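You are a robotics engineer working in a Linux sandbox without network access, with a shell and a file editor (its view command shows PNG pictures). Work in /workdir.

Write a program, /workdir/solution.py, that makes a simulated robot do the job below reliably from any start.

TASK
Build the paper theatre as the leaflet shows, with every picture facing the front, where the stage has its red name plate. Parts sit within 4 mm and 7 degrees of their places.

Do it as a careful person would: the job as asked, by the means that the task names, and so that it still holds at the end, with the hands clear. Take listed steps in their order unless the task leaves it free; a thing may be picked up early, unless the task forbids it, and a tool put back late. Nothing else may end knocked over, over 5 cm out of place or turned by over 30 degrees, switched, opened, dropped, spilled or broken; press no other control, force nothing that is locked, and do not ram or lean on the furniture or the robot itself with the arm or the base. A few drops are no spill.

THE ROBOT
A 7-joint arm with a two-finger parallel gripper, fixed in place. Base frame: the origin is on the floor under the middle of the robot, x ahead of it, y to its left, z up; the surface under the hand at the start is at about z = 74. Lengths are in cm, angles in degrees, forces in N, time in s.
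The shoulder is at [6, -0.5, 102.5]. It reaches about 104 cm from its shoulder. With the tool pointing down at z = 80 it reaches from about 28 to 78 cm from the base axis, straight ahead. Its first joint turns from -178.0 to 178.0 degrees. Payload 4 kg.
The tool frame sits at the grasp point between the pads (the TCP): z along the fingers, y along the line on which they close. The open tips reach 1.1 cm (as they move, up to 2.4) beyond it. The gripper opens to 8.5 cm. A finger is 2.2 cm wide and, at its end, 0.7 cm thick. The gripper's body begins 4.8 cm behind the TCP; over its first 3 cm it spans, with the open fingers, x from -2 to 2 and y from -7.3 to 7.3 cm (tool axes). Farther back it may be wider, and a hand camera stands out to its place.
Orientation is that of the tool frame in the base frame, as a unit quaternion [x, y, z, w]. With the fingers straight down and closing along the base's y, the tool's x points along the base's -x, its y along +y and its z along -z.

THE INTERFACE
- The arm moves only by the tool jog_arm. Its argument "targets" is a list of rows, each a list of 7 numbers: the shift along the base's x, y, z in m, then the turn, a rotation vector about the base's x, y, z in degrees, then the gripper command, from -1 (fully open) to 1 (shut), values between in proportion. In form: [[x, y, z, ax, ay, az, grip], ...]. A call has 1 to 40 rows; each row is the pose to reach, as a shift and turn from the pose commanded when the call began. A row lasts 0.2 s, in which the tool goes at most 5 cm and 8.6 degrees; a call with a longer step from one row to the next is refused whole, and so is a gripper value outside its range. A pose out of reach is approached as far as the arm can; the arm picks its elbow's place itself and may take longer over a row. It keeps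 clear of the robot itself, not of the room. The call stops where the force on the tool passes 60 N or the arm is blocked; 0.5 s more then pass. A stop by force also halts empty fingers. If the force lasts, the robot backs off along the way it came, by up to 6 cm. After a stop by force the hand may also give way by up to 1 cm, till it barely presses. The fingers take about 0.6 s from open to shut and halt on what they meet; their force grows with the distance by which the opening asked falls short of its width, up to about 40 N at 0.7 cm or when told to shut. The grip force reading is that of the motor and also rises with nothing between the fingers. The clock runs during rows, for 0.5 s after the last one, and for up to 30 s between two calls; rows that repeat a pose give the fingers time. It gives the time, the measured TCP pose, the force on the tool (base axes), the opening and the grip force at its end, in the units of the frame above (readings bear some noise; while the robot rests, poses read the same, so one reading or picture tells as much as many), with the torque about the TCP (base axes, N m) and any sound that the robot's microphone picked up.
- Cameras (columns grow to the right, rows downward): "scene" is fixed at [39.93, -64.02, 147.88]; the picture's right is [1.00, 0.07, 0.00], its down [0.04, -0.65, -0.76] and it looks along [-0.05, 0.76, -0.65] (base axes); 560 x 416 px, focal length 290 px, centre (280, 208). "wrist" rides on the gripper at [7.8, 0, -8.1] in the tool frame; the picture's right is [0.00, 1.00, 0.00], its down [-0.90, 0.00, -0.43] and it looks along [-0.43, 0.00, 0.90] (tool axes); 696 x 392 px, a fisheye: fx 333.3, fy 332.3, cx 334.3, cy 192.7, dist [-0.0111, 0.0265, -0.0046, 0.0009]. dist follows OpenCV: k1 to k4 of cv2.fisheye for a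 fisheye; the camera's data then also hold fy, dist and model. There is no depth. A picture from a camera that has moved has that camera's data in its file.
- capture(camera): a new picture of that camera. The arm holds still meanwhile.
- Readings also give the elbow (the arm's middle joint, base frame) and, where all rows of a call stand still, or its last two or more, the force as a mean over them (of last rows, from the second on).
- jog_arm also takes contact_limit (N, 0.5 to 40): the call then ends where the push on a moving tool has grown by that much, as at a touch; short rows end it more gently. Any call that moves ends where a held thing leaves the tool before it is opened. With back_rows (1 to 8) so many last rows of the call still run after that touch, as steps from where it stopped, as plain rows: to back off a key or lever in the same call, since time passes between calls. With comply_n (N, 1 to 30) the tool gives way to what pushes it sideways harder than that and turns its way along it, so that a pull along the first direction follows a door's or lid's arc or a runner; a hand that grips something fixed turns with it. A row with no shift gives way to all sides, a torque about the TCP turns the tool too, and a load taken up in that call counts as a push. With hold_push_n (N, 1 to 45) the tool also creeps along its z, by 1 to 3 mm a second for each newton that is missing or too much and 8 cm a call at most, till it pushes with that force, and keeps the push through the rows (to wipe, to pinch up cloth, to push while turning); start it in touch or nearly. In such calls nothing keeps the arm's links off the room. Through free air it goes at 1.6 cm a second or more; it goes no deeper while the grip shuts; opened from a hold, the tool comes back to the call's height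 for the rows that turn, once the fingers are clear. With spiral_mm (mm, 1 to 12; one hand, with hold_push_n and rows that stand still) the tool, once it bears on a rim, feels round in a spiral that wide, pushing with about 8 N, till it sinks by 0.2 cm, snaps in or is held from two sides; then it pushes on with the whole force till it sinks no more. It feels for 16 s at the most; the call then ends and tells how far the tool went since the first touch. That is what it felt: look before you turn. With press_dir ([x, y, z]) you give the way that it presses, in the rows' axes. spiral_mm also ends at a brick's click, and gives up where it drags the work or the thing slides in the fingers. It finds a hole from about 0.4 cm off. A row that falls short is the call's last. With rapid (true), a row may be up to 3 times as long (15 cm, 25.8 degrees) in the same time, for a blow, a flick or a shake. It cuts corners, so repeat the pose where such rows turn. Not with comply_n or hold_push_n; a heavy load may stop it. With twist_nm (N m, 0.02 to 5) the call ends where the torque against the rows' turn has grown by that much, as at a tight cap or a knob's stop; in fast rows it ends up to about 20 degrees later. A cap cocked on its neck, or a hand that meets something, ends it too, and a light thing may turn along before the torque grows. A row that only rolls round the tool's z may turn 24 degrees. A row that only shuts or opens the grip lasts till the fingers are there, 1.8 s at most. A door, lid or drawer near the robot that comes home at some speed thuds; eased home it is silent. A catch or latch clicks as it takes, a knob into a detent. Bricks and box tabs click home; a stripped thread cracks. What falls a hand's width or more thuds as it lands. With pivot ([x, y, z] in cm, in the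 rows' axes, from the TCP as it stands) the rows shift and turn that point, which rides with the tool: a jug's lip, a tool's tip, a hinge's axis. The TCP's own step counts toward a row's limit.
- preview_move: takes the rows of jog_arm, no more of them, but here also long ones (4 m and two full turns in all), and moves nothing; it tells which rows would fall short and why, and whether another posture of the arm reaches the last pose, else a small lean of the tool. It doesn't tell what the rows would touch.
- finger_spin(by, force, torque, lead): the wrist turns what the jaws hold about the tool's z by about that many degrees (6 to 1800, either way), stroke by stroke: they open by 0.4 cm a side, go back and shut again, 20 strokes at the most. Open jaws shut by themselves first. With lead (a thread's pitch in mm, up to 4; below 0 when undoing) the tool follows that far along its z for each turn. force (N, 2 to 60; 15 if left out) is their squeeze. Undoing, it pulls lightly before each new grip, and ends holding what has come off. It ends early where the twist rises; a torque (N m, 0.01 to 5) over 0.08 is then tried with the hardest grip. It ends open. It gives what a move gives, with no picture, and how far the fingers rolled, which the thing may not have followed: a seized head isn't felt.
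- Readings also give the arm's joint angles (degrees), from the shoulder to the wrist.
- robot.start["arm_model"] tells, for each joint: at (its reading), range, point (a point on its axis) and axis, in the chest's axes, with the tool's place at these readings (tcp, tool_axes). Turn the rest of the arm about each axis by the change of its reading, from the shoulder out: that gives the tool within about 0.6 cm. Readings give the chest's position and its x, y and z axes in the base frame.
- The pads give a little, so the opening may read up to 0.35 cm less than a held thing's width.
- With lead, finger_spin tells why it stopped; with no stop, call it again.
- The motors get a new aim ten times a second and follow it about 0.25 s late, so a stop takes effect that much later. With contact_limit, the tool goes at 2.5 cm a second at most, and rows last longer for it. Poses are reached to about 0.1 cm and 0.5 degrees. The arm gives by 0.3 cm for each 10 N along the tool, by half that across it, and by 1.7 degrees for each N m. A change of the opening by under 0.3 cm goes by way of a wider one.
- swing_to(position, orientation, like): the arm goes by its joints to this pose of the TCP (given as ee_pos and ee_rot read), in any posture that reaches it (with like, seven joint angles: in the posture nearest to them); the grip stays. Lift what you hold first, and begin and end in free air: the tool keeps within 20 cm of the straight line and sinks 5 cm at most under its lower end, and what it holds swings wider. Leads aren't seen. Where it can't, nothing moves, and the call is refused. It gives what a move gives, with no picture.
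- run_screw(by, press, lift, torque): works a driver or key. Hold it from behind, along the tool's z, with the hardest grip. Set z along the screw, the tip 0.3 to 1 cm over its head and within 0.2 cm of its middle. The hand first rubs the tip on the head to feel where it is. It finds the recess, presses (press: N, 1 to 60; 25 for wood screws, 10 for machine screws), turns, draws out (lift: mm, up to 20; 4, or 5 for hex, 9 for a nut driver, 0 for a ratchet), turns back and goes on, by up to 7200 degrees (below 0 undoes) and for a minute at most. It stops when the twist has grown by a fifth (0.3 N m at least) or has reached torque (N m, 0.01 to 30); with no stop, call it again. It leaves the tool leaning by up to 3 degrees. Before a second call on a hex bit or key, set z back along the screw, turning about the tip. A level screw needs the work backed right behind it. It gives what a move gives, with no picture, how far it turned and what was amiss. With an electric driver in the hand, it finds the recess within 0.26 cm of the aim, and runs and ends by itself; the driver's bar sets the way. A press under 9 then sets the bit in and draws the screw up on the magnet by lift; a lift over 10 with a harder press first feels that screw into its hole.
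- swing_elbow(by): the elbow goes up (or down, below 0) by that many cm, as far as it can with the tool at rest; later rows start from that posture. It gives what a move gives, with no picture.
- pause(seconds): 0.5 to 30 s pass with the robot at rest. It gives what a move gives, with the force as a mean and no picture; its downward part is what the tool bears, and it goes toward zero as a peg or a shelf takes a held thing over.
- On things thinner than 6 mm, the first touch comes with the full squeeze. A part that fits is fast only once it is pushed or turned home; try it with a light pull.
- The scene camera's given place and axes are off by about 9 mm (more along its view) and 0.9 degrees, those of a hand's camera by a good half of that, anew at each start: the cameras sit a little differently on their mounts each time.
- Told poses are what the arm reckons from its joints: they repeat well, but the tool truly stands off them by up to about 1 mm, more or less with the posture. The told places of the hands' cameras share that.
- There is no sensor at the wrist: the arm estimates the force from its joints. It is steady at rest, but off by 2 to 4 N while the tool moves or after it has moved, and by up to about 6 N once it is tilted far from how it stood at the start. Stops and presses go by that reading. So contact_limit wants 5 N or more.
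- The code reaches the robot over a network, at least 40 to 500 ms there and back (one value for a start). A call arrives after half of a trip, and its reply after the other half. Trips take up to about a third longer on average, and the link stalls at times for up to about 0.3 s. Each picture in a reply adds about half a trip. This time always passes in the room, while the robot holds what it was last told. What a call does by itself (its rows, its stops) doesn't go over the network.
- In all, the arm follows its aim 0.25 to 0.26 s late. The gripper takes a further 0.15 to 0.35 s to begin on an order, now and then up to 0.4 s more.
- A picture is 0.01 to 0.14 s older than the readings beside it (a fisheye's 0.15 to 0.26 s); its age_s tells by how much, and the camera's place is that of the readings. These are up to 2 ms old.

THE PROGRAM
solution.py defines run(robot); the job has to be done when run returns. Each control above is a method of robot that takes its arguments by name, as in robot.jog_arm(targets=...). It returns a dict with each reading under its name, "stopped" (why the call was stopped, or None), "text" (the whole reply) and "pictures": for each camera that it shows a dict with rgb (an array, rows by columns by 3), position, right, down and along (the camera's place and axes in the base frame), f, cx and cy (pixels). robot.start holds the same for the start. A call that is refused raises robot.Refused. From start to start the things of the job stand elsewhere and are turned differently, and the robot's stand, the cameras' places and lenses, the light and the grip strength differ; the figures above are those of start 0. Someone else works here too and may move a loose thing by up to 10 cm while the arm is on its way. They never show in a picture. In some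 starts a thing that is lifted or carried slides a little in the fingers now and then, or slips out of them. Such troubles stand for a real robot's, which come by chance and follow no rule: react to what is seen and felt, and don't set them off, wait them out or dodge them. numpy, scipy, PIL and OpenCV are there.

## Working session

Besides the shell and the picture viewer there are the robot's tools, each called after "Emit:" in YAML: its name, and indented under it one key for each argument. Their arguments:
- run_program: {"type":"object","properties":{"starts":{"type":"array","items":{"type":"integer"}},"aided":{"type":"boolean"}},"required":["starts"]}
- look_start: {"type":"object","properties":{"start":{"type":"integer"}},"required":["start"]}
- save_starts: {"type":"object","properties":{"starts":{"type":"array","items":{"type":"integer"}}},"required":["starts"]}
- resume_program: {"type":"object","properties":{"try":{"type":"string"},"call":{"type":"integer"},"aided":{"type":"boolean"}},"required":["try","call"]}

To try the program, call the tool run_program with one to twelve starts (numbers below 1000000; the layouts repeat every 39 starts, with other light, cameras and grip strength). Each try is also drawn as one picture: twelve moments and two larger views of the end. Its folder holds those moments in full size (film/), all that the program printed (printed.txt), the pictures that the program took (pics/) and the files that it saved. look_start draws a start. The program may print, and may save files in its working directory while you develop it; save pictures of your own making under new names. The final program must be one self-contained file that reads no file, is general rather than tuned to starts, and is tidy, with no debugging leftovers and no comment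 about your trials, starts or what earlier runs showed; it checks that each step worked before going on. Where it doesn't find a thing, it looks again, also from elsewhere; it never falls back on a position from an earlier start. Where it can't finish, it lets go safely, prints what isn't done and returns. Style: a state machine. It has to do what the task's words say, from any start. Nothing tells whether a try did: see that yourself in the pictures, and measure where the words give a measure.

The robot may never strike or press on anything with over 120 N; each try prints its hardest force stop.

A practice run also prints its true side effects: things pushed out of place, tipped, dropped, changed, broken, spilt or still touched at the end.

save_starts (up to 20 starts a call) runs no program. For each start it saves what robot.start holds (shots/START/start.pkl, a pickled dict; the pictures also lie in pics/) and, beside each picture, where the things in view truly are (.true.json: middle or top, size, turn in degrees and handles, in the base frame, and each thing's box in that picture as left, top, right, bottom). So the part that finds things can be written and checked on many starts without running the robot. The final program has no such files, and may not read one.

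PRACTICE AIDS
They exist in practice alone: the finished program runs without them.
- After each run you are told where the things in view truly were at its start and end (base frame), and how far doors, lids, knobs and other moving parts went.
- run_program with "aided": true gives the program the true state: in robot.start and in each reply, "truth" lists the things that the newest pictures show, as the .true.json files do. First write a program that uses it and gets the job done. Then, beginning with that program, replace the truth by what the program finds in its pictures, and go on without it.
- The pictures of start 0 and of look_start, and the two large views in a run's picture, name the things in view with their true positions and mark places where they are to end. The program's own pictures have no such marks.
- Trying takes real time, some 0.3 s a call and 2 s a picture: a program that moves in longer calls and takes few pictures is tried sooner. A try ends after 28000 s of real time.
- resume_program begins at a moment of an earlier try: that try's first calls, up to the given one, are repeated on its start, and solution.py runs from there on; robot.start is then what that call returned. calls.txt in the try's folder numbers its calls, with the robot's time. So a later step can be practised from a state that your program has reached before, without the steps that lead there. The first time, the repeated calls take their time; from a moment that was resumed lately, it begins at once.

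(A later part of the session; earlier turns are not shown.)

```bash
cd /workdir && cat src/e_find.py; cat src/e_stray.py
```

```text
# ------------------------------------------------------------------ finding things


def nearest(views, place, count):
    """The views that look most steeply and closely at a place."""
    place = np.array(place, float)[None]
    seeing = [view for view in views if view.shows(place)[0]]
    return sorted(seeing, key=lambda view: np.linalg.norm((view.camera[:3, 3] - place[0]) * (1, 1, 0.5)))[:count]


def refit(world, thing, views, shift=0.0, focus=(0, 0, 0)):
    """Where the stage or a board stands, if that is within about `shift` of where it is thought to be.
    The pose is level, and truest at the point `focus` of the thing."""
    edges, solids, T = world.edges(thing), world.hiders(thing), raised(thing.pose, TABLE_Z - thing.pose[2, 3])
    if shift:
        T = seek(edges, T, views, solids(T), shift, 4 * shift)
    found = fit(edges, T, views, solids, (1, 1, 0.1, 0.1, 0.1, 3), (6, 4, 3, 2))
    level = flat(0, 0, 0, yaw_of(found.pose))
    found.pose = pose(at(found.pose, focus) - at(level, focus)) @ level
    return found


def in_sight(world, slab, view):
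    """The share of the upper edges of the stage or a board that a view should show."""
    rim = slab.edges[slab.edges[:, 0, 2] > slab.solids[0].high[2] - 0.01, 0]
    return view.shows(at(slab.pose, rim + (0, 0, 0.12)), world.solids()).mean()


def convincing(found, least=0.5):
    return found.count > 30 and found.match > least and min(found.support[:2]) > 0.7 * least


def refit_beam(world, beam, views):
    """Where a loose beam lies, if that is near where it is thought to be.  Its slot can pass for its end,
    so places farther along it are tried as well."""
    solids, T = world.hiders(beam), beam.pose
    askew = np.abs(T[2, :3]).max() < np.cos(np.radians(1.0))
    guesses = [(T, 0.5)] + [(T @ pose((x, 0, 0)), 1.2) for x in ((0,) if posture(T) == "on end" else (0, -2.4, 2.4))]
    fits = [fit(beam.edges, start, views, solids, level_spread(T, 0.1 + 0.2 * askew, 2.0 * askew), (6, 4, 3, 2))
            for start in (T, *(seek(beam.edges, guess, views, solids(guess), shift, 7.0) for guess, shift in guesses))]
    merits = []
    for found in fits:
        brown = brownness(world, beam, found.pose, views)
        merits.append(found.match + 0.3 * min(found.support[:2]) + brown + cut_contrast(beam, found.pose, views, solids(found.pose)))
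        found.match *= np.clip(brown / 0.6, 0.5, 1)
    return fits[np.argmax(merits)]


def refit_seated(world, thing, views):
    """Where a part sits on the stage, given the play that it has there."""
    T, edges = thing.pose, thing.edges
    if thing in world.beams:
        edges = np.concatenate([edges, thing.slot])
        starts, spread = [T @ pose((x, 0, 0)) for x in (0, -0.4, 0.4, -0.8, 0.8)], (0.5, 0.2, 0.1, 0.2, 0.2, 0.5)
    elif thing is world.crest:
        starts, spread = [T @ pose((0, y, 0)) for y in (0, -0.4, 0.4)], (0.2, 0.3, 0.05, 0.5, 0.1, 0.5)
    else:
        starts, spread = [T @ pose(turn=(lean, 0, 0)) for lean in (0, -2, 2)], (0.1, 0.02, 0.05, 2.0, 0.1, 0.1)
    return first_good((fit(edges, start, views, world.hiders(thing), spread, (4, 3, 2)) for start in starts), 0.8)


def follow_beams(world, view):
    """Corrects where the seated beams are.  They sway together on the cards, so a hidden one follows the other."""
    seated = [beam for beam in world.beams if beam.carrier is world.stage]
    fits = {beam: refit_seated(world, beam, [view]) for beam in seated}
    seen = {beam: found.pose for beam, found in fits.items() if convincing(found, 0.6)}
    if seen:
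        sway = np.mean([(inv(beam.pose) @ T)[0, 3] for beam, T in seen.items()])
        for beam in seated:
            beam.put(seen.get(beam, beam.pose @ pose((sway, 0, 0))), world.stage)


def swung(view, local, swing):
    """The pose of a thing that is held so, once it has swung between the pads."""
    pads = pose((0, 0, tip_reach(view.opening)))
    return view.tool @ pads @ pose(turn=(0, swing, 0)) @ inv(pads) @ local


def refit_held_beam(world, beam, view):
    """Where a held beam is.  Its distance is seen too poorly for small changes to be believed."""
    edges, across = np.concatenate([beam.edges, beam.slot]), np.abs(beam.local[1, :3]) > 0.7
    spread = np.concatenate([np.where(across, 0.03, 0.6), np.where(across, 4.0, 0.1)])
    starts = [swung(view, beam.local, swing) for swing in (0, -12, 12)]
    best = first_good((fit(edges, start, [view], world.hiders(beam), spread, (6, 4, 3, 2)) for start in starts), 0.45)
    if best.support[0] < 0.25 or displacement(beam, best.pose, starts[0]) < 0.45:
        best.pose = starts[0]
    return best


def refit_held_card(world, card, view, gripped):
    """Where a card is that is held by its rims: most likely still as it was gripped."""
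    trials = [(view.tool @ gripped, (0.15, 0.1, 0.15, 1.5, 1.5, 1.5), (4, 3, 2))]
    trials += [(swung(view, local, swing) @ pose(turn=(0, turn, 0)), (0.4, 0.15, 0.4, 4.0, 4.0, 4.0), (12, 8, 5, 3, 2))
               for swing, turn, local in product((0, -12, 12), (0, -6, 6), (gripped, card.local))]
    return first_good((fit(card.outline, start, [view], world.hiders(card), *search) for start, *search in trials), 0.75)


def find_slab(world, thing, views, calibrated=True):
    """Searches the views for the stage or a board."""
    size = thing.solids[0].high - thing.solids[0].low
    edges, solids = world.edges(thing), world.hiders(thing)
    others = [other for other in (world.stage, *world.boards.values()) if other is not thing and other.pose is not None]
    best = Fit(None)
    for _, x, y, yaw in Plan(views, TABLE_Z + size[2], woodiness).rectangles(size[:2], 1.6, 7):
        chosen = nearest(views, (x, y, TABLE_Z), 3 if calibrated else 1)
        if not chosen or any(np.hypot(*(other.pose[:2, 3] - (x, y))) < 14 for other in others):
            continue
        for turn in range(0, 360, 90):
            T = flat(x, y, TABLE_Z, yaw + turn)
            T = seek(edges, T, chosen, solids(T), 2.4, 6.0)
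            found = fit(edges, T, chosen, solids, level_spread(T, 0 if calibrated else 1.0), (4, 3, 2))
            if found.count > 100 and found.match > best.match:
                best = found
                best.pose[2, 3] = TABLE_Z
    return best


def cut_contrast(beam, T, views, solids):
    """How much darker than the wood beside them the places of a beam's notches and slot look."""
    values = []
    for view in views:
        cuts = shifted(T, beam.grooves)
        facing = (unit(view.camera[:3, 3] - cuts[:, 0]) * cuts[:, 2]).sum(1) > 0.35
        points = cuts[facing, 0] + 0.1 * cuts[facing, 2]
        points = cuts[facing, 0][view.shows(points, solids)]
        if len(points):
            row = np.log(view.colours(points[:, None] + np.arange(-0.7, 0.71, 0.1)[:, None] * T[:3, 0]) + 6)
            beside = np.median(row[:, [0, 1, -2, -1]], axis=1, keepdims=True)
            values.append(np.abs(row[:, 5:10] - beside).mean(2).max(1) - 0.25)
    return np.concatenate(values).sum() / (sum(map(len, values)) + 8) if values else 0.0


def brownness(world, beam, T, views):
    """The share of a beam's length that looks like its dark, reddish wood."""
    points, others = at(T, [(x, 0, 0) for x in np.arange(-6.5, 6.6, 0.5)]), world.solids(but=[beam])
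    colours = [view.colours(points[seen]) / view.white for view in views if (seen := view.shows(points, others)).any()]
    if not colours:
        return 0.0
    red, green, blue = np.log(np.concatenate(colours) + 0.02).T
    return float(np.mean((green < -0.45) & (red - green > 0.08) & (red - green > 0.55 * (green - blue))))


def turned_right(world, beam, found, views):
    """Turns a beam's pose the way that its cuts show.  The match drops if it does not look like a beam."""
    solids = world.hiders(beam)
    ways = [found.pose @ pose(turn=turn) for turn in ((0, 0, 0), (180, 0, 0), (0, 180, 0), (0, 0, 180))]
    contrasts = [cut_contrast(beam, T, views, solids(T)) for T in ways]
    found.pose = ways[int(np.argmax(contrasts))]
    signs = (np.diff(np.sort(contrasts))[-1] / 0.06, found.support[0] / 0.45,
             brownness(world, beam, found.pose, views) / 0.6)
    found.match *= np.prod(np.clip(signs, 0.5, 1))
    return found


def fit_beam(world, beam, x, y, yaw, views, shift):
    """The pose of a beam near this place, upright or on its side, on the table, a board or its rim."""
    solids, best, merit = world.hiders(beam), Fit(None), 0
    ends = at(flat(x, y, 0, yaw), [(reach, 0, 0) for reach in np.linspace(-7, 7, 8)])
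    on_board = np.any([(np.abs(at(inv(board.pose), ends)[:, :2]) < np.array(BOARD_SIZE[:2]) / 2 + 0.3).all(1)
                       for board in world.boards.values()], axis=0)
    shares = (0, 0.5, 1) if on_board.any() and not on_board.all() else (float(on_board[0]),)
    for (roll, height), share in product(((0, BEAM_SIZE[2]), (90, BEAM_SIZE[1])), shares):
        tilted = share == 0.5
        T = flat(x, y, TABLE_Z + share * BOARD_SIZE[2] + height / 2, yaw) @ pose(turn=(roll, 0, 0))
        T = seek(beam.edges, T, views, solids(T), shift, 6 * shift)
        found = fit(beam.edges, T, views, solids, level_spread(T, 0.3 * tilted, 4.0 * tilted), (5, 4, 3, 2))
        if found.count > 30 and found.match - 0.06 * tilted > merit:
            best, merit = found, found.match - 0.06 * tilted
    return turned_right(world, beam, best, views) if merit else best


def overlap(world, beam, T):
    """The share of a beam's length that would be in the way of other things at this pose."""
    axis = at(T, [(x, 0, 0) for x in np.linspace(-7, 7, 29)])
    return np.mean(np.min([solid.distance(at(inv(P), axis)) for solid, P in world.solids(but=[beam])], axis=0) < 0.25)


def find_beam(world, beam, views):
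    """Searches the views for a beam that is not the other one."""
    plan = Plan(views, TABLE_Z + 1.8, beam_look, world.solids(but=[beam, *world.boards.values()]))
    best = Fit(None)
    for _, x, y, yaw in plan.rectangles((BEAM_SIZE[0], 1.7), 1.0, 12):
        chosen = nearest(views, (x, y, TABLE_Z + 1), 4)
        if chosen and overlap(world, beam, flat(x, y, TABLE_Z + 1.7, yaw)) < 0.4:
            found = fit_beam(world, beam, x, y, yaw, chosen, 1.5)
            if found.match > best.match and overlap(world, beam, found.pose) < 0.15:
                best = found
    return best


def find_leaflet(world, views):
    """Searches behind the stage for the leaflet's rows of pictures."""
    sheet = world.leaflet.solids[0].place
    spots = at(sheet, [[(x + side * (half + 0.9), 0, z) for side in (-1, 1)] + [(x + side * half / 2, 0, z) for side in (-1, 1)]
                       for x, z, half in LEAFLET_PICTURES]).astype(np.float32)
    greys = [np.log(cv2.GaussianBlur(view.rgb.mean(2), (0, 0), 3) + 10) for view in views]
    heading = np.degrees(np.arctan2(*(world.stage.pose[1::-1, 3] - SHOULDER[1::-1])))
    best, score = flat(*world.stage.pose[:3, 3], heading - 90) @ pose((0, 26, 0)), 0
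    for across, along, turn, step in ((27, 18, 48, 1.5), (2, 2, 4, 0.4)):
        shifts = np.stack(np.meshgrid(np.arange(-across, across + 0.1, step), np.arange(-along, along + 0.1, step), [0]), -1)
        shifts = at(best, shifts.reshape(-1, 3)).astype(np.float32)
        yaws, score = yaw_of(best) + np.arange(-turn, turn + 0.1, 2.5 * step), 0
        for yaw in yaws:
            points = shifts[:, None, None] + at(flat(0, 0, 0, yaw), spots)
            contrast = np.zeros(points.shape[:2])
            for view, grey in zip(views, greys):
                values = bilinear(grey, view.project(points))
                seen = view.shows(points[:, :, 2:].mean(2).reshape(-1, 3), None).reshape(contrast.shape)
                contrast += seen * np.clip(values[..., :2].min(2) - values[..., 2:].max(2), -0.05, 0.2)
            totals = contrast.sum(1)
            if totals.max() > score:
                best, score = flat(*shifts[totals.argmax()], yaw), totals.max()
    return Fit(best, score / (0.2 * len(LEAFLET_PICTURES)))


# ------------------------------------------------------------------ finding a part that has fallen, in any pose


def wooden(world, view, smooth):
    """Which pixels have nothing but the hue of the stage's or the boards' wood round them."""
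    hues, unlike = np.diff(2 * np.log(smooth), axis=2), np.ones(smooth.shape[:2], np.float32)
    grid = np.array(list(product(np.linspace(-0.45, 0.45, 12), np.linspace(-0.45, 0.45, 12), [1])))
    for slab in world.slabs:
        spots = at(slab.pose, grid * (slab.solids[0].high - slab.solids[0].low))
        spots = spots[view.shows(spots, world.solids())]
        if len(spots) > 10:
            unlike = np.minimum(unlike, np.linalg.norm(hues - np.median(bilinear(hues, view.project(spots)), 0), axis=2))
    return cv2.dilate(unlike, np.ones((5, 5), np.uint8)) < 0.13


class EdgeMap:
    """How near each pixel of a view is to an edge other than wood grain, and the plane in which that edge is seen."""

    def __init__(self, world, view):
        smooth = cv2.GaussianBlur(np.sqrt(view.rgb + 12) * 14.5, (0, 0), 0.9)
        across, down = (cv2.Sobel(smooth, -1, *order) for order in ((1, 0), (0, 1)))
        edges = cv2.Canny(np.int16(8 * across), np.int16(8 * down), 8 * 9, 8 * 16, L2gradient=True)
        edges[(np.hypot(across, down).max(2) < 32) & (wooden(world, view, smooth) | (view.rgb.max(2) < 30))] = 0
        xx, xy, yy = (cv2.GaussianBlur(part.sum(2), (0, 0), 1.2) for part in (across ** 2, across * down, down ** 2))
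        slope = np.arctan2(2 * xy, xx - yy) / 2
        uv = np.stack(np.meshgrid(*map(np.arange, edges.shape[::-1])), -1).astype(float)
        self.view, self.rays = view, view.rays(uv)
        self.planes = unit(np.cross(self.rays, view.rays(uv + np.stack([-np.sin(slope), np.cos(slope)], -1))))
        self.pixels = np.argwhere(edges)
        self.nearness = np.exp(-0.5 * (cv2.distanceTransform(255 - edges, cv2.DIST_L2, 3) / 0.9) ** 2)
        self.nearness[[0, -1]] = self.nearness[:, [0, -1]] = 0

    def sample(self, points):
        uv = np.clip(self.view.project(points), 0, np.array(self.nearness.shape[::-1]) - 1)
        column, row = np.moveaxis(np.round(uv).astype(int), -1, 0)
        return bilinear(self.nearness, uv), self.planes[row, column]


def triangulate(own, others, centre, radius):
    """For the edge pixels of one view, the places where the other views agree, and the edges' directions there."""
    eye, (rows, columns) = own.view.camera[:3, 3], own.pixels[::2].T
    rays, planes = own.rays[rows, columns], own.planes[rows, columns]
    heights = np.arange(TABLE_Z - 0.3, TABLE_Z + 18, 0.1)
    points = eye + rays[:, None] * ((heights - eye[2]) / np.minimum(rays[:, 2:], -0.05))[..., None]
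    near = (np.linalg.norm(points[..., :2] - centre, axis=-1) < radius).any(1)
    points, rays, planes = points[near], rays[near], planes[near]
    axes = np.stack([rays, np.cross(planes, rays)], 1)
    weights, normals = [], []
    for other in others:
        nearness, normal = other.sample(points)
        normal = normal @ axes.transpose(0, 2, 1)
        weights.append(nearness)
        normals.append(normal[..., 0] + 1j * normal[..., 1])
    weights, normals = np.array(weights), np.array(normals)
    across = np.exp(0.5j * np.angle((weights * normals ** 2).sum(0)))
    votes = (weights * np.exp(-0.5 * ((normals / across).imag / 0.15) ** 2)).sum(0)
    row, best = np.arange(len(points)), gaussian_filter1d(votes, 1.0, axis=1).argmax(1)
    along = 1j * across[row, best]
    directions = along.real[:, None] * axes[:, 0] + along.imag[:, None] * axes[:, 1]
    agreed = votes[row, best] > 1.0 + 0.2 * len(others)
    return points[row, best][agreed], directions[agreed]


def along_edges(outline, points, directions, gap):
    """Which samples of an outline have one of these edges running beside them."""
    gaps, index = cKDTree(points).query(outline[:, 0], k=4)
    return ((gaps < gap) & (np.abs((directions[index % len(points)] * outline[:, None, 1]).sum(2)) > 0.8)).any(1)


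def stray_edges(world, views, centre, radius):
    """Places and directions of the edges round a place that belong to no known thing, with their weights."""
    maps = [EdgeMap(world, view) for view in views]
    found = [triangulate(own, [other for other in maps if other is not own], centre, radius) for own in maps]
    points, directions = map(np.concatenate, zip(*found))
    witnesses = sum(np.isfinite(cKDTree(own).query(points, distance_upper_bound=0.25)[0]) for own, _ in found)
    keep = (witnesses >= 3) & (np.linalg.norm(points[:, :2] - centre, axis=1) < radius)
    for solid, T in world.solids(but=world.slabs):
        keep[keep] = solid.distance(at(inv(T), points[keep])) > 0.25 + 0.025 * (points[keep, 2] - TABLE_Z)
    known = np.concatenate([shifted(slab.pose, slab.edges) for slab in world.slabs]
                           + [shifted(carrier.pose, slot.groove) for slot, carrier, _ in world.slots()])
    places = np.concatenate([known[:, 0] + step * known[:, 1] for step in (-0.2, 0, 0.2)])
    gaps, index = cKDTree(places).query(points)
    keep &= (gaps > 0.35) | (np.abs((directions * known[index % len(known), 1]).sum(1)) < 0.8)
    points, directions = points[keep], directions[keep]
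    ahead, behind = (along_edges(np.stack([points + step * directions, directions], 1), points, directions, 0.2) for step in (0.45, -0.45))
    points, directions = points[ahead | behind], directions[ahead | behind]
    return points, directions, 1 / cKDTree(points).query_ball_point(points, 0.4, return_length=True)


def stray_planes(points, directions, weights, size, count):
    """Frames, with z upward, of the planes that hold most of these edges within a part's size; and which they hold."""
    rng, tree = np.random.default_rng(0), cKDTree(points)
    seeds = rng.choice(len(points), 1500, p=weights / weights.sum())
    partners = [rng.choice(near) for near in tree.query_ball_point(points[seeds], size)]
    normals = unit(np.cross(directions[seeds], points[partners] - points[seeds]))
    normals[::8] = (0, 0, 1)
    holds = lambda origin, normal: ((np.abs((points - origin) @ normal) < 0.22) & (np.abs(directions @ normal) < 0.4)
                                    & (np.linalg.norm(points - origin, axis=1) < size) & normal.any())
    members, left = np.array([holds(*plane) for plane in zip(points[seeds], normals)]), weights.copy()
    for _ in range(count):
        best = (members @ left).argmax()
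        held = members[best]
        left[held] *= 0.3
        if held.sum() > 8:
            origin = np.average(points[held], 0, weights[held])
            axes = np.linalg.svd((points[held] - origin) * np.sqrt(weights[held, None]), full_matrices=False)[2]
            normal = axes[2] * np.copysign(1, axes[2, 2])
            frame = pose(origin)
            frame[:3, :3] = np.array([axes[0], np.cross(normal, axes[0]), normal]).T
            yield frame, holds(origin, normal)


def distinct(thing, poses, count):
    """The first few of these poses that differ from each other."""
    kept = []
    for T in poses:
        if len(kept) < count and all(displacement(thing, T, other) > 1.5 for other in kept):
            kept.append(T)
    return kept


def lay_outline(thing, face, frame, points, directions, weights):
    """The three poses with this face of a thing in a plane, at which its outline covers most of the edges there."""
    outline = shifted(inv(face), thing.outline)
    outline = outline[(np.abs(outline[:, 0, 2]) < 0.01) & (np.abs(outline[:, 1, 2]) < 0.5)]
    model, tangents = (outline[:, :2, :2] @ (1, 1j)).T
    places, headings = at(inv(frame), points)[:, :2] @ (1, 1j), directions @ frame[:3, :2] @ (1, 1j)
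    size, cell = np.abs(model - model.mean()).max(), 0.2
    reach = np.abs(places).max() + np.abs(model).max() + 1
    cells, peaks = int(2 * reach / cell), []
    for angle in np.linspace(0, 360, int(14 * size) + 20, endpoint=False):
        turn = np.exp(1j * np.radians(angle))
        i, j = np.nonzero(np.abs((headings[:, None] / (turn * tangents)).imag) < 0.35)
        origins = (places[i] - turn * model[j] + reach * (1 + 1j)) / cell
        votes = np.bincount(origins.imag.astype(int) * cells + origins.real.astype(int), weights[i], cells ** 2)
        _, most, _, spot = cv2.minMaxLoc(cv2.GaussianBlur(votes.reshape(cells, cells).astype(np.float32), (5, 5), 1.0))
        peaks.append((most, frame @ flat(*((np.array(spot) + 0.5) * cell - reach), 0, angle) @ inv(face)))
    return distinct(thing, [T for _, T in sorted(peaks, key=lambda peak: -peak[0])], 3)


def turned_to_show(world, card, found, views):
    """Turns a card with two like halves so that its picture, and not its plain back, is where the views show it."""
    spots, solids, sign = at(found.pose, card.spots), world.hiders(card), 0
    for view in views:
        side = unit(view.camera[:3, 3] - spots.mean(0)) @ -found.pose[:3, 1]
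        seen = view.shows(spots, solids(found.pose))
        if seen.sum() > 10:
            colours = np.log(view.colours(spots[seen]) / view.white + 0.05)
            hues = colours - colours.mean(1, keepdims=True)
            variety = np.linalg.norm(hues - np.median(hues, 0), axis=1).mean()
            sign += side ** 3 * seen.sum() * (min(variety, 0.08) - 0.045)
    if card.symmetric and sign < 0:
        found.pose = found.pose @ pose(turn=(0, 0, 180))
    return found


FREE = (1.0, 1.0, 1.0, 8.0, 8.0, 8.0)


def witnessed(world, thing, T, views, points, directions):
    """The share of a thing's outline at this pose that runs along stray edges, less if it would be sunk in others."""
    outline, solids = shifted(T, thing.outline), world.hiders(thing)(T)
    places = outline[:, 0]
    seen = sum(view.shows(places + 0.12 * unit(outline[:, 2] + outline[:, 3]), solids) * 1 for view in views) >= 2
    depth = np.minimum(Obstacles(world, thing).gaps(np.maximum(places, (-np.inf, -np.inf, TABLE_Z + 0.4))), places[:, 2] - TABLE_Z)
    return np.mean(seen & along_edges(outline, points, directions, 0.3)) * np.mean(depth > -0.38) ** 2


def find_stray(world, thing, views, centre, guesses):
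    """Searches views from all round a place for a part in any pose."""
    points, directions, weights = stray_edges(world, views, centre, 22.0)
    solid, solids = thing.solids[0], world.hiders(thing)
    if len(points) < 20:
        return Fit(None)
    starts = [T for frame, held in stray_planes(points, directions, weights, np.linalg.norm(solid.high - solid.low), 16)
              for face in thing.faces if held.any()
              for T in lay_outline(thing, face, frame, points[held], directions[held], weights[held])]
    starts.sort(key=lambda T: -along_edges(shifted(T, thing.outline), points, directions, 0.45).mean())
    fits = [fit(thing.outline, T, views, solids, FREE, (4, 3, 2, 2)) for T in guesses + starts[:18]]
    if thing in world.cards:
        fits = [levelled(world, thing, found, views) for found in fits]
    merits = [found.match * witnessed(world, thing, found.pose, views, points, directions) for found in fits]
    if not any(merits):
        return Fit(None)
    best = fits[np.argmax(merits)]
    if thing in world.beams:
        return turned_right(world, thing, best, views)
    best.match = np.sqrt(max(merits) / 0.8)
    return turned_to_show(world, thing, best, views)


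LEVELS = TABLE_Z + CARD_THICKNESS / 2 + np.array([0, BOARD_SIZE[2], BOARD_SIZE[2] + HOLDER_HEIGHT, STAGE_SIZE[2]])


def levelled(world, card, found, views):
    """The fit with the card exactly level, if it seems to lie flat on the table, a board, holders or the stage."""
    T, centre = found.pose, card.spots.mean(0)
    heights = at(T, card.spots)[:, 2]
    level = LEVELS[np.abs(LEVELS - heights.mean()).argmin()]
    if np.ptp(heights) > 0.55 or abs(heights.mean() - level) > 0.4:
        return found
    T = pose(turn=np.degrees(np.cross(T[:3, 1], (0, 0, np.sign(T[2, 1]))))) @ T
    T[:3, 3] += (*at(found.pose, centre)[:2], level) - at(T, centre)
    lying = fit(card.outline, T, views, world.hiders(card), level_spread(T), (4, 3, 2))
    return lying if lying.match > found.match - 0.12 else found


def refit_stray(world, card, views, spread=FREE):
    """Where a loose card is, if that is near where it is thought to be."""
    solids, T = world.hiders(card), card.pose
    fits = [fit(card.outline, start, views, solids, spread, (5, 3, 2, 2))
            for start in (T, seek(card.outline, T, views, solids(T), 1.0, 8.0))]
    return levelled(world, card, max(fits, key=lambda found: found.match), views)


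def find_again(world, thing, views, centre):
    """Searches views from all round a place for a thing, beginning where it is thought to be."""
    if thing in world.slabs:
        found = refit(world, thing, views, 2.5)
        return found if convincing(found) else find_slab(world, thing, views)
    guesses = [] if thing in world.beams else [thing.board.pose @ thing.rack, world.stage.pose @ thing.seat]
    if thing.pose is not None:
        found = (refit_beam if thing in world.beams else refit_stray)(world, thing, views)
        if convincing(found, 0.65):
            return (turned_right if thing in world.beams else turned_to_show)(world, thing, found, views)
        guesses.append(found.pose)
    thing.put(None)
    found = find_beam(world, thing, views) if thing in world.beams else Fit(None)
    if found.match < 0.65:
        found = max(found, find_stray(world, thing, views, centre, guesses), key=lambda found: found.match)
    return found


def at_home(world, part, T, home):
    """Whether a part at the pose T sits right at its place.  A beam may still sway along its length."""
    offset, corners = inv(home) @ T, part.solids[0].corners
    moves = at(offset, corners) - corners
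    play = (0.75, 0.35) if part in world.beams else (0.35, 0.3)
    return (np.abs(moves.mean(0)[:2]) < play).all() and np.abs(moves[:, 2]).max() < 0.35 and np.linalg.norm(turn_of(offset)) < 6


def settle(world, part, T):
    """Notes where a part has been found: in its seat, in its holder, or loose."""
    beam = part in world.beams
    homes = ([(world.stage, beam_seat(side)) for side in (-1, 1)] if beam else
             [(world.stage, part.seat), (part.board, part.rack)])
    for carrier, local in homes:
        if at_home(world, part, T, carrier.pose @ local):
            return part.put(T if beam else carrier.pose @ local, carrier)
    part.put(T, None if beam else world.table)
```

```bash
cd /workdir && cat src/f_plan.py src/f_stray.py
```

```text
# ------------------------------------------------------------------ planning


def skin(blocks, step):
    """Points on the faces of these blocks."""
    points = []
    for ranges in blocks:
        low, high = np.array(ranges).T
        grid = np.stack(np.meshgrid(*(np.linspace(a, b, int((b - a) / step) + 2) for a, b in ranges)), -1).reshape(-1, 3)
        points.append(grid[((grid == low) | (grid == high)).any(1)])
    return np.concatenate(points)


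BODY = skin([PALM, *WRIST_BLOCKS], 1.4)
TIGHTEST = -0.14


@cache
def hand_cloud(opening, slack=0.0):
    """Points on the hand, and the room that each needs.  Those inside the pads, and where the pads
    pass as they take up the slack, keep a thin card from going unnoticed between the others."""
    blocks = finger_blocks(opening)
    pads = [block for block in blocks if block[2][1] > 0]
    cores = [((x[0] + 0.35, x[1] - 0.35), (y[0] + 0.35 - slack / 2, y[1] - 0.349), (z[0] + 0.35, z[1] - 0.35)) for x, y, z in pads[:2]]
    inner = skin(cores, 0.6)
    parts = skin(pads, 0.6), inner, inner * (1, -1, 1), skin([block for block in blocks if block not in pads], 1.2), BODY
    return np.concatenate(parts), np.repeat([0.12, 0.42, 0.42, 0.6, 0.6], [len(part) for part in parts])


class Obstacles:
    """The table and the things on it, but for one; also these cards to come, in their seats."""

    def __init__(self, world, but, to_come=()):
        placed = world.solids(but=[but]) + [(card.solids[0], world.stage.pose @ card.seat) for card in to_come]
        self.solids = [(solid, inv(T)) for solid, T in placed]
        corners = np.array([at(T, solid.corners) for solid, T in placed])
        self.low, self.high = corners.min(1) - 1.2, corners.max(1) + 1.2

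    def gaps(self, points):
        """How far each of these points is from the nearest obstacle, up to 1.2 cm."""
        gaps, flat_points = np.minimum(points[..., 2] - TABLE_Z, 1.2), points.reshape(-1, 3)
        for i in np.flatnonzero(((flat_points.min(0) < self.high) & (flat_points.max(0) > self.low)).all(1)):
            solid, back = self.solids[i]
            gaps = np.minimum(gaps, solid.distance(at(back, points)))
        return gaps

    def clearance(self, T, width, slack=0.0):
        """The room, up to 0.6 cm, that the hand has to spare at this pose and on its way up from it."""
        cloud, room = hand_cloud(round(width + slack, 1), round(slack, 1))
        points = at(T, cloud)
        least = min((points[:, 2] - TABLE_Z - room).min(), 0.6)
        for i in np.flatnonzero(((points.min(0) < self.high) & (points.max(0) > self.low)).all(1)):
            solid, back = self.solids[i]
            near = np.flatnonzero(points[:, 2] < self.high[i, 2])
            near = near[((points[near, :2] > self.low[i, :2]) & (points[near, :2] < self.high[i, :2])).all(1)]
            if len(near) and least > TIGHTEST:
                swept = points[near] + np.array([[(0, 0, 0)], [(0, 0, 3)]])
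                least = min(least, (solid.distance(at(back, swept)) - room[near]).min())
        return least


SLACKS = ((2.0, 0.0), (1.2, 0.3), (0.7, 1.0), (0.5, 2.0))
RELEASE_SLACKS = ((1.2, 0.0), (0.7, 0.5))
CARD_LEANS = (0, -1.5, 1.5)


class Grasp:
    """A way to hold a thing: the tool's pose in the thing's frame, and the width between the pads.
    A skewed grasp comes in at a lean, and the pads turn the thing to themselves as they shut."""

    def __init__(self, tool, width, cost, skew=0, on_rim=False):
        self.tool, self.width, self.cost, self.on_rim = tool, width, cost, on_rim
        self.entry = pose(turn=(skew, 0, 0)) @ tool
        self.slacks = SLACKS[:1] if abs(skew) > 5 else SLACKS[:3] if on_rim else SLACKS
        self.arc = []


class Scoop(Grasp):
    """A grasp on the free edge of a card that lies or leans.  The fingers come in at a slant to its faces.
    On their arc they tip the card about its far edge, till it is flat between the pads."""

    def __init__(self, card, tool, cost, slant, bite):
        super().__init__(tool, CARD_THICKNESS, cost)
        tips, far = tip_reach(CARD_THICKNESS), ((card.outline[:, 0] - tool[:3, 3]) @ tool[:3, 2]).max()
        self.entry, *self.arc = (tool @ pose((0, 0, far), (slant - left, 0, 0)) @ pose((0, 0, tips - bite / 2 - far), (left, 0, 0))
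                                 @ pose((0, 0, bite / 2 * heading(left)[0] - tips)) for left in (slant, slant / 2, 0))
        spread = bite * abs(heading(slant)[1])
        self.slacks = ((spread + 1.0, 0.0), (spread + 0.6, 1.0))


PAD = np.array([(x, 0, -z) for x in np.linspace(-0.99, 0.99, 10) for z in np.arange(0.1, 3.6, 0.2)])


def pinch(solid, frame, width, tip, pitch, side):
    """The tool in the x-z plane of `frame`, with the finger tips at `tip` there.
    Also the pads' area on the solid, and how far the solid reaches in between them."""
    tips = frame @ pose((tip[0], 0, tip[1]), (0, pitch, 0)) @ pose(turn=(0, 0, side)) @ DOWN
    covered = PAD[solid.distance(at(inv(solid.place) @ tips, PAD)) < 0]
    return tips @ pose((0, 0, -tip_reach(width))), 0.044 * len(covered), 0.1 - covered[:, 2].min(initial=0)


def face_grasps(card, turns=(0,), depths=(3.2, 2.5, 1.8, 4.0, 5.0), slants=()):
    """Grasps on a card's faces, round the edge that is uppermost when it is turned so in its plane; the best first."""
    solid, grasps = card.solids[0], []
    for turn in turns:
        frame = pose(turn=(0, turn, 0))
        corners, centre = at(inv(frame), solid.corners), at(inv(frame), card.spots.mean(0))
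        low, high = corners.min(0), corners.max(0)
        heights = np.arange(high[2], low[2], -0.05)
        span = max((high[0] - low[0]) / 2 - 1.4, 0.5)
        for x in (low[0] + high[0]) / 2 + np.linspace(-span, span, 2 * int(np.ceil(span)) + 1):
            top = heights[(solid.distance(at(frame, [(x, 0, z) for z in heights])) < 0).argmax()]
            for pitch, depth, side in product((0, -15, 15, -30, 30, -45, 45), depths, (0, 180)):
                tip = np.array((x, top)) - depth * heading(90 - pitch)
                tool, area, bite = pinch(solid, frame, CARD_THICKNESS, tip, pitch, side)
                if area > 2.2 and solid.distance(at(tool, BODY)).min() > 1.0:
                    cost = max(4.6 - area, 0) + 0.3 * abs(x - centre[0]) + abs(pitch) / 15 + 0.4 * abs(depth - 3.2)
                    grasps += [Grasp(tool, CARD_THICKNESS, cost + abs(lean), lean) for lean in CARD_LEANS]
                    grasps += [Scoop(card, tool, cost + 1.5 + abs(slant) / 8, slant, bite) for slant in slants if bite < 2.8]
    return sorted(grasps, key=lambda grasp: grasp.cost)


def beam_grasps(beam):
    """Grasps from each of a beam's four long sides, the best first."""
    solid, grasps = beam.solids[0], []
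    for roll in (0, 90, 180, 270):
        narrow = roll % 180 == 0
        width, height = BEAM_SIZE[1:] if narrow else BEAM_SIZE[:0:-1]
        frame = pose(turn=(roll, 0, 0))
        for x, pitch, gap, side in product((-6.4, -5.4, -4.0, -2.6, -1.6, 0, 1.5, 4.0, 5.4, 6.4),
                                           (0, -15, 15, -30, 30, -45, 45),
                                           (0.2, 0.6, 1.2) if narrow else (0.2, 0.85), (0, 180)):
            tip = (x, gap - height / 2 + 1.1 * abs(np.sin(np.radians(pitch))))
            tool, area, _ = pinch(solid, frame, width, tip, pitch, side)
            cost = max(3.2 - area, 0) + 0.2 * abs(x + 1.0) + abs(pitch) / 15
            if area > 0.6:
                grasps += [Grasp(tool, width, cost + abs(skew) / 5, skew)
                           for skew in ((0, -12, 12, -24, 24) if narrow and gap > 1 else (0,))]
    return sorted(grasps, key=lambda grasp: grasp.cost)


STEEPNESS = 0.6


def downward(T):
    return T[2, 2] < -STEEPNESS


def berth(T, width, slacks, obstacles):
    """The cost of having the tool at this pose, and the opening that suits it."""
    effort = max(strain(T), strain(raised(T, 2.0))) if downward(T) else np.inf
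    best = (np.inf, 0)
    for slack, cost in slacks if np.isfinite(effort) else ():
        if cost < best[0]:
            room = obstacles.clearance(T, width, slack)
            if room > TIGHTEST and effort > 0:
                room = min(room, *(obstacles.clearance(P, width + slack) for P in plumb_line(T, T[2, 3] + 12)))
            if room > TIGHTEST:
                best = min(best, (cost + 12 * max(0.5 - room, 0) ** 2, width + slack))
    if np.isfinite(best[0]) and T[2, 2] > -0.98 and not rolls_freely([T, *plumb_line(T, TABLE_Z + 30)]):
        effort = np.inf
    return effort + best[0], best[1]


def scoop_way(T, grasp):
    """The tool's poses on a scoop's arc, for a card at T.  They end with the card clear of the ground."""
    return [raised(T @ P, lift) for P, lift in zip(grasp.arc, (0.4, 1.2))]


def pick_berth(thing, T, grasp, obstacles):
    """The cost of taking a thing from this pose with this grasp, and the opening that suits it."""
    cost, opening = berth(T @ grasp.entry, grasp.width, grasp.slacks, obstacles)
    if grasp.arc and np.isfinite(cost):
        end = scoop_way(T, grasp)[-1]
        outline = at(end @ inv(grasp.tool), thing.outline[::2, 0])
        free = np.where(outline[:, 2] > TABLE_Z + 3.5, obstacles.gaps(outline) > 0.15, outline[:, 2] > TABLE_Z)
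        cost += berth(end, grasp.width, [(0.0, 0.0)], obstacles)[0] if free.all() else np.inf
    return cost, opening


def backed_off(thing, T, width):
    """The tool drawn back along its fingers till their tips are clear of the thing."""
    between = skin([((-1.1, 1.1), (-width / 2, width / 2), (-2.0, 2.4))], 0.4)
    while thing.solids[0].distance(at(inv(thing.pose) @ T, between)).min() < 0.9:
        T = T @ pose((0, 0, -0.25))
    return T


STRAIGHT_UP = np.array([(0, 0, 2.0)])


def way_out(world, thing, tool, opening):
    """The first shifts of a held thing: a lift, and a level move where it would catch on something above it."""
    obstacles, points = Obstacles(world, thing), at(thing.pose, thing.outline[::3, 0])
    at_first = obstacles.gaps(points)

    def catching(shifts):
        corners = np.array([(0, 0, 0), *shifts, shifts[-1] + (0, 0, 14)])
        lengths = np.cumsum(np.linalg.norm(np.diff(corners, axis=0, prepend=0), axis=1))
        gone = np.arange(0.2, lengths[-1], 0.3)
        way = np.stack([np.interp(gone, lengths, axis) for axis in corners.T], 1)
        return (np.minimum(at_first + 0.1 * gone[:, None] - 0.1, 0.35) - obstacles.gaps(points + way[:, None])).max()

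    best, least = STRAIGHT_UP, catching(STRAIGHT_UP) - 0.25
    for length, height, angle in product((1.5, 3, 4.5, 6.5, 8.5, 11), (2.0, 0.5) if at_first.min() > -0.3 else (2.0,), range(0, 360, 30)):
        shifts = np.array([(0, 0, height), (*length * heading(angle), height), (*length * heading(angle), 2.1)])
        if least > 0.01 * length and (cost := max(catching(shifts), 0) + 0.01 * length) < least:
            poses = [pose(P) @ tool for P in np.linspace(shifts[0], shifts[1], int(length) + 2)[1:]]
            if all(obstacles.clearance(P, opening) > TIGHTEST for P in poses) and np.isfinite(strain(poses[-1])):
                best, least = shifts, cost
    return best


class Goal:
    """A pose for a thing in the frame of a carrier, how far it sinks into a slot there, and what it costs."""

    def __init__(self, carrier, local, depth=0.0, cost=0.0, final=False):
        self.carrier, self.local, self.depth, self.cost, self.final = carrier, local, depth, cost, final
        self.berths = {}

    @property
    def pose(self):
        return self.carrier.pose @ self.local

    def berth(self, grasp, obstacles):
        if grasp not in self.berths:
            self.berths[grasp] = berth(self.pose @ grasp.tool, grasp.width, RELEASE_SLACKS, obstacles)
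        return self.berths[grasp]


class Transfer:
    """One pick and place."""

    def __init__(self, thing, grasp, goal, openings, cost):
        self.thing, self.grasp, self.goal, self.cost = thing, grasp, goal, cost
        self.pick_opening, self.release_opening = openings


def best_transfer(world, thing, goals, start=None, limit=60.0):
    """The easiest way to bring a thing, from its pose or from another, to one of the goals, if there is one."""
    if not goals:
        return None
    obstacles, best = Obstacles(world, thing), None
    start, goals = thing.pose if start is None else start, sorted(goals, key=lambda goal: goal.cost)
    pointing = np.array([(grasp.entry[:3, 2], grasp.tool[:3, 2]) for grasp in thing.grasps])
    suited = pointing[:, 1] @ np.array([goal.pose[2, :3] for goal in goals]).T < -STEEPNESS
    for i in np.flatnonzero((pointing[:, 0] @ start[2, :3] < -STEEPNESS) & suited.any(1)):
        grasp, ends = thing.grasps[i], [goals[k] for k in np.flatnonzero(suited[i])]
        if grasp.cost + ends[0].cost >= limit:
            continue
        pick, pick_opening = pick_berth(thing, start, grasp, obstacles)
        for goal in ends:
            if grasp.cost + pick + goal.cost < limit:
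                place, release_opening = goal.berth(grasp, obstacles)
                if grasp.cost + pick + goal.cost + place < limit:
                    limit = grasp.cost + pick + goal.cost + place
                    best = Transfer(thing, grasp, goal, (pick_opening, release_opening), limit)
    return best


def card_seats(world, card):
    return [Goal(world.stage, card.seat @ pose(turn=(lean, 0, 0)), card.seat_depth, abs(lean), True) for lean in CARD_LEANS]


def beam_seat(side):
    return flat(side * BEAM_X, BEAM_Y, BEAM_Z, 90)


def posture(T):
    return "upright" if T[2, 2] > 0.8 else "on end" if abs(T[2, 0]) > 0.8 else "fallen"


def onward_cost(beam, T, obstacles):
    """How hard it would be to take a beam from this pose in a way that brings it nearer to its seat."""
    best, fallen = 30.0, posture(T) == "fallen"
    for grasp in beam.grasps:
        detour = 0 if (abs(grasp.tool[0, 2]) > 0.6 if fallen else downward(grasp.tool)) else 8.0
        if grasp.cost + detour < best and (fallen or not detour):
            best = min(best, grasp.cost + detour + berth(T @ grasp.entry, grasp.width, grasp.slacks, obstacles)[0])
    return best


UPRIGHT = [np.eye(4)]
ON_END = [pose(turn=(0, 90, 0)), pose(turn=(0, -90, 0))]


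def free_spots(world, beam, turns):
    """Goals for a beam, turned in one of these ways, on the boards where they have the most room."""
    obstacles, spots = Obstacles(world, beam, [card for card in world.cards[:-1] if card.carrier is not world.stage]), []
    solids = [(solid, back) for solid, back in obstacles.solids if solid.high[2] != BOARD_SIZE[2]]
    axis = np.array([(x, 0, 0) for x in np.linspace(-7, 7, 15)])
    for board, turn, yaw in product(world.boards.values(), turns, (0, 90, 180, 270)):
        R = pose(turn=(0, 0, yaw)) @ turn
        half = np.abs(R[:3, :3]) @ BEAM_SIZE / 2
        spans = np.array(BOARD_SIZE[:2]) / 2 - half[:2] - 1.2
        places = np.array(list(product(*(np.linspace(-span, span, int(span / 0.4) + 1) for span in spans),
                                       [BOARD_SIZE[2] + half[2]])))
        points = at(board.pose, places[:, None] + at(R, axis))
        room = np.min([solid.distance(at(back, points)).min(1) for solid, back in solids], axis=0)
        for _ in range(3):
            best = room.argmax()
            if room[best] > 2.0:
                spot = Goal(board, pose(places[best]) @ R)
                spot.cost = onward_cost(beam, spot.pose, obstacles) + 4.0 / min(room[best], 6.0)
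                spots.append(spot)
            room[np.linalg.norm(places - places[best], axis=1) < 6] = 0
    return [spot for spot in spots if spot.cost < 15]


def beam_aside(world, beam, may_stand):
    """The next step toward having a beam upright on a free spot.  A fallen one gets there by way of its end."""
    if posture(beam.pose) != "fallen":
        return best_transfer(world, beam, free_spots(world, beam, UPRIGHT))
    rolled = pose(turn=(90 * round(np.degrees(np.arctan2(*beam.pose[2, 1:3])) / 90), 0, 0))
    return (may_stand and best_transfer(world, beam, free_spots(world, beam, ON_END))
            or best_transfer(world, beam, free_spots(world, beam, [rolled])))


def beam_onward(world, beam, seats):
    """The next step toward having a beam in one of these seats."""
    direct = None
    if posture(beam.pose) == "upright":
        direct = best_transfer(world, beam, [Goal(world.stage, seat, NOTCH_DEPTH, final=True) for seat in seats])
    if direct and (direct.cost < 4.5 or beam.carrier is not None):
        return direct
    return beam_aside(world, beam, True) or direct


def hemmed_in(world, beam, card):
    """Whether a beam lies on the stage, or would be much harder to take once this card stands there."""
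    if (np.abs((inv(world.stage.pose) @ beam.pose)[:2, 3]) < np.array(STAGE_SIZE[:2]) / 2).all():
        return True
    now, later = (onward_cost(beam, beam.pose, Obstacles(world, beam, to_come)) for to_come in ([], [card]))
    return later > max(now + 1.5, 4.5)


# ------------------------------------------------------------------ planning for a card that has fallen

REGRIP = 6.0


def runs(row):
    """The start and end of each stretch of True in a row."""
    return np.flatnonzero(np.diff(row, prepend=False, append=False)).reshape(-1, 2)


def rim_grasps(card):
    """Grasps across a card, from rim to rim, with the finger tips level with its far face or beyond it.
    The pads' corners get a better bite on a thin rim than their ends do."""
    solid, grasps, cell = card.solids[0], [], 0.05
    ticks = np.arange(-14, 14, cell)
    grid = np.stack(np.meshgrid(ticks, ticks, [0], indexing="ij"), -1)[:, :, 0]
    for face, turn, pitch, beyond in product(card.faces, (0, 90), (0, -28, 28, -40, 40, -50, 50), (0, 0.5, 1.1)):
        frame = face @ pose(turn=(0, 0, turn))
        material, centre = solid.inplane(at(frame, grid)) < 0, at(inv(frame), card.spots.mean(0))
        height = 1.1 * abs(np.sin(np.radians(pitch))) - CARD_THICKNESS - beyond
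        on_pad = at(inv(pose((0, 0, height), (0, pitch, 0))), grid[:, 0] * (1, 0, 0) - (0, 0, 0.05))
        touching = np.flatnonzero((np.abs(on_pad[:, 0]) < 1.1) & (on_pad[:, 2] > 0))
        half, middle = len(touching) // 2, ticks[touching].mean()
        for row in range(40, len(ticks) - 40, 8):
            before, here, after = (runs(material[i - half:i + half + 1].any(0)) for i in (row - 5, row, row + 5))
            if not len(before) == len(here) == len(after) or (here[1:, 0] - here[:-1, 1] < 2.5 / cell).any():
                continue
            for ends, slant in zip(ticks[here], cell * np.maximum(abs(before - here), abs(after - here)).max(1)):
                width = ends[1] - ends[0]
                if 1.5 < width < 7.0 and slant < 0.11:
                    cost = (1.5 + 20 * slant + 0.3 / (half * cell + 0.1) + (0 if beyond else max(40 - abs(pitch), 0) / 3)
                            + max(width - 5.0, 0) + 0.1 * np.hypot(ticks[row] - centre[0], ends.mean() - centre[1]))
                    centred = frame @ pose((0, ends.mean(), 0))
                    tools = [pinch(solid, centred, width, (ticks[row] - middle, height), pitch, side)[0] for side in (0, 180)]
                    grasps += [Grasp(tool, width, cost, on_rim=True) for tool in tools
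                               if solid.distance(at(tool, BODY[::5])).min() > 1.0]
    return grasps


@cache
def stray_grasps(card):
    grasps = face_grasps(card, (0, 90, 180, 270), (3.2, 2.5, 1.8, 1.3, 4.0, 5.0), (-12, 12, -24, 24, -35, 35, -45, 45))
    return sorted(grasps + rim_grasps(card), key=lambda grasp: grasp.cost)


def stands(world, card, turns):
    """Goals with a card, turned so in its plane, in an empty slot.  The stage's slots have wider mouths."""
    obstacles, goals = Obstacles(world, card), []
    for (slot, carrier, owner), turn, facing in product(world.slots(), turns, (0, 180)):
        R = pose(turn=(0, 0, facing)) @ pose(turn=(0, turn, 0))
        outline = at(R, card.outline[:, 0])
        sunk = outline[:, 2] < outline[:, 2].min() + slot.depth - 0.05
        left, right = outline[sunk, 0].min(), outline[sunk, 0].max()
        if owner is card and not turn:
            local = (card.seat if carrier is world.stage else card.rack) @ R
        elif (owner is card or owner.carrier is not carrier) and right - left < slot.length - (0.3 if turn else 0):
            local = slot.floor @ pose((-(left + right) / 2, 0, -outline[:, 2].min())) @ R
        else:
            continue
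        above = at(carrier.pose @ local, card.outline[outline[:, 2] > outline[:, 2].min() + slot.depth + 0.7, 0])
        if obstacles.gaps(above).min() > 0.6:
            goals.append(Goal(carrier, local, slot.depth, (0.0 if carrier is world.stage else 3.0) + (2.0 if turn else 0.0)))
    return goals


def on_a_corner(card, local):
    """A card that stands in a slot, tipped a little in its plane either way, with its foot as low as before."""
    outline = at(local, card.outline[:, 0])
    floor = outline[:, 2].min()
    foot = outline[outline[:, 2] < floor + 0.1]
    angle = np.degrees(0.4 / max(np.ptp(foot[:, 0]), 2.8))
    for way in (1, -1):
        tip = pose(foot.mean(0), (0, way * angle, 0)) @ pose(-foot.mean(0))
        yield raised(tip @ local, floor - at(tip, outline)[:, 2].min())


def flat_spots(world, card):
    """Goals with a card lying flat on the stage, a board or empty holders, far from all that stands."""
    cell, low = 0.25, Plan.LOW
    size = tuple(((Plan.HIGH - low) / cell).astype(int)[::-1])
    ground, free = np.zeros(size, np.float32), np.ones(size, np.uint8)
    for thing in world.things:
        for solid, T in thing.placed_solids() if thing is not card and thing.pose is not None else ():
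            corners = at(T, solid.corners)
            hull = cv2.convexHull(((corners[:, :2] - low) / cell).astype(np.int32))
            cv2.fillConvexPoly(*((ground, hull, corners[:, 2].max()) if thing in world.slabs else (free, hull, 0)))
    room, bumps = cv2.distanceTransform(free, cv2.DIST_L2, 5) * cell, cv2.dilate(ground, np.ones((5, 5), np.uint8))
    places = low + cell * np.argwhere(ground[::4, ::4].T) * 4
    ways, goals = np.array([heading(angle) for angle in range(0, 360, 45)]), []
    for yaw in range(0, 360, 30):
        R = pose(turn=(0, 0, yaw)) @ pose(turn=(-90 * np.sign(-card.pose[2, 1] or 1), 0, 0)) @ pose(-card.spots.mean(0))
        spots = at(R, card.spots[::1 + len(card.spots) // 150])[:, :2]
        column, row = ((places[:, None] + spots - low) / cell).astype(int).clip(0, np.array(size[::-1]) - 1).T
        top = bumps[row, column].max(0)
        borne = ground[row, column] > top - 0.05
        steady = np.where(borne[..., None], (spots @ ways.T)[:, None], 0).max(0).min(1) > 0.8
        space = np.minimum(room[row, column].min(0), 9.0) * steady + 0.01 * borne.mean(0)
        for _ in range(3):
            best = space.argmax()
            if space[best] > 1.5:
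                goals.append(Goal(world.table, pose((*places[best], top[best] + CARD_THICKNESS / 2)) @ R, cost=1.0))
            space[np.linalg.norm(places - places[best], axis=1) < 7] = 0
    return goals


def stray_onward(world, card):
    """The next step toward having a fallen card in its seat: there at once, or to where it can be taken better."""
    card.grasps, goals = stray_grasps(card), card_seats(world, card)
    middle = np.mean([slab.pose[:3, 3] for slab in world.slabs], 0)
    outlying = lambda stop: max(np.linalg.norm(stop.pose[:3, 3] - middle) - 15, 0) / 8
    for regrips, stops in enumerate((stands(world, card, (0,)), stands(world, card, (90, -90)), flat_spots(world, card))):
        best = best_transfer(world, card, goals)
        if best and best.cost < (regrips + 2) * REGRIP:
            return best
        onward = [best_transfer(world, card, goals, stop.pose, 40.0) for stop in stops]
        goals += [Goal(stop.carrier, raised(stop.local, drop), stop.depth, stop.cost + outlying(stop) + REGRIP + rest.cost + drop)
                  for stop, rest in zip(stops, onward) if rest for drop in ((0, 0.5) if stop.depth else (0, 0.5, 1.1))]
    return best_transfer(world, card, goals)


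def card_onward(world, card):
    if card.carrier is not card.board:
        return stray_onward(world, card)
    return best_transfer(world, card, card_seats(world, card))


# ------------------------------------------------------------------ the order of the steps


def next_transfer(world):
    """The next pick and place in the leaflet's order, or one that clears the way for it."""
    card, *later = [card for card in world.cards[:-1] if card.carrier is not world.stage] or [world.crest]
    loose = [beam for beam in world.beams if beam.carrier is not world.stage]
    if card is world.crest and loose and card.pose[2, 3] > TABLE_Z + WING_TOP:
        return best_transfer(world, card, [Goal(card.board, card.rack, HOLDER_HEIGHT)])
    if card is world.crest and loose:
        taken = [np.sign(beam.local[0, 3]) for beam in world.beams if beam not in loose]
        seats = [beam_seat(side) for side in (-1, 1) if side not in taken]
        loose.sort(key=lambda beam: beam.carrier is None)
        return next(filter(None, (beam_onward(world, beam, seats) for beam in loose)), None)
    untouched = sorted((beam for beam in loose if beam.carrier is None),
                       key=lambda beam: np.linalg.norm((beam.pose - card.pose)[:2, 3]))
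    early = (beam_aside(world, beam, False) for beam in untouched if hemmed_in(world, beam, card))
    in_the_way = (beam_aside(world, beam, False) for beam in untouched)
    out_of_turn = (card_onward(world, other) for other in later)
    return next(filter(None, early), None) or card_onward(world, card) or next(filter(None, chain(in_the_way, out_of_turn)), None)
```

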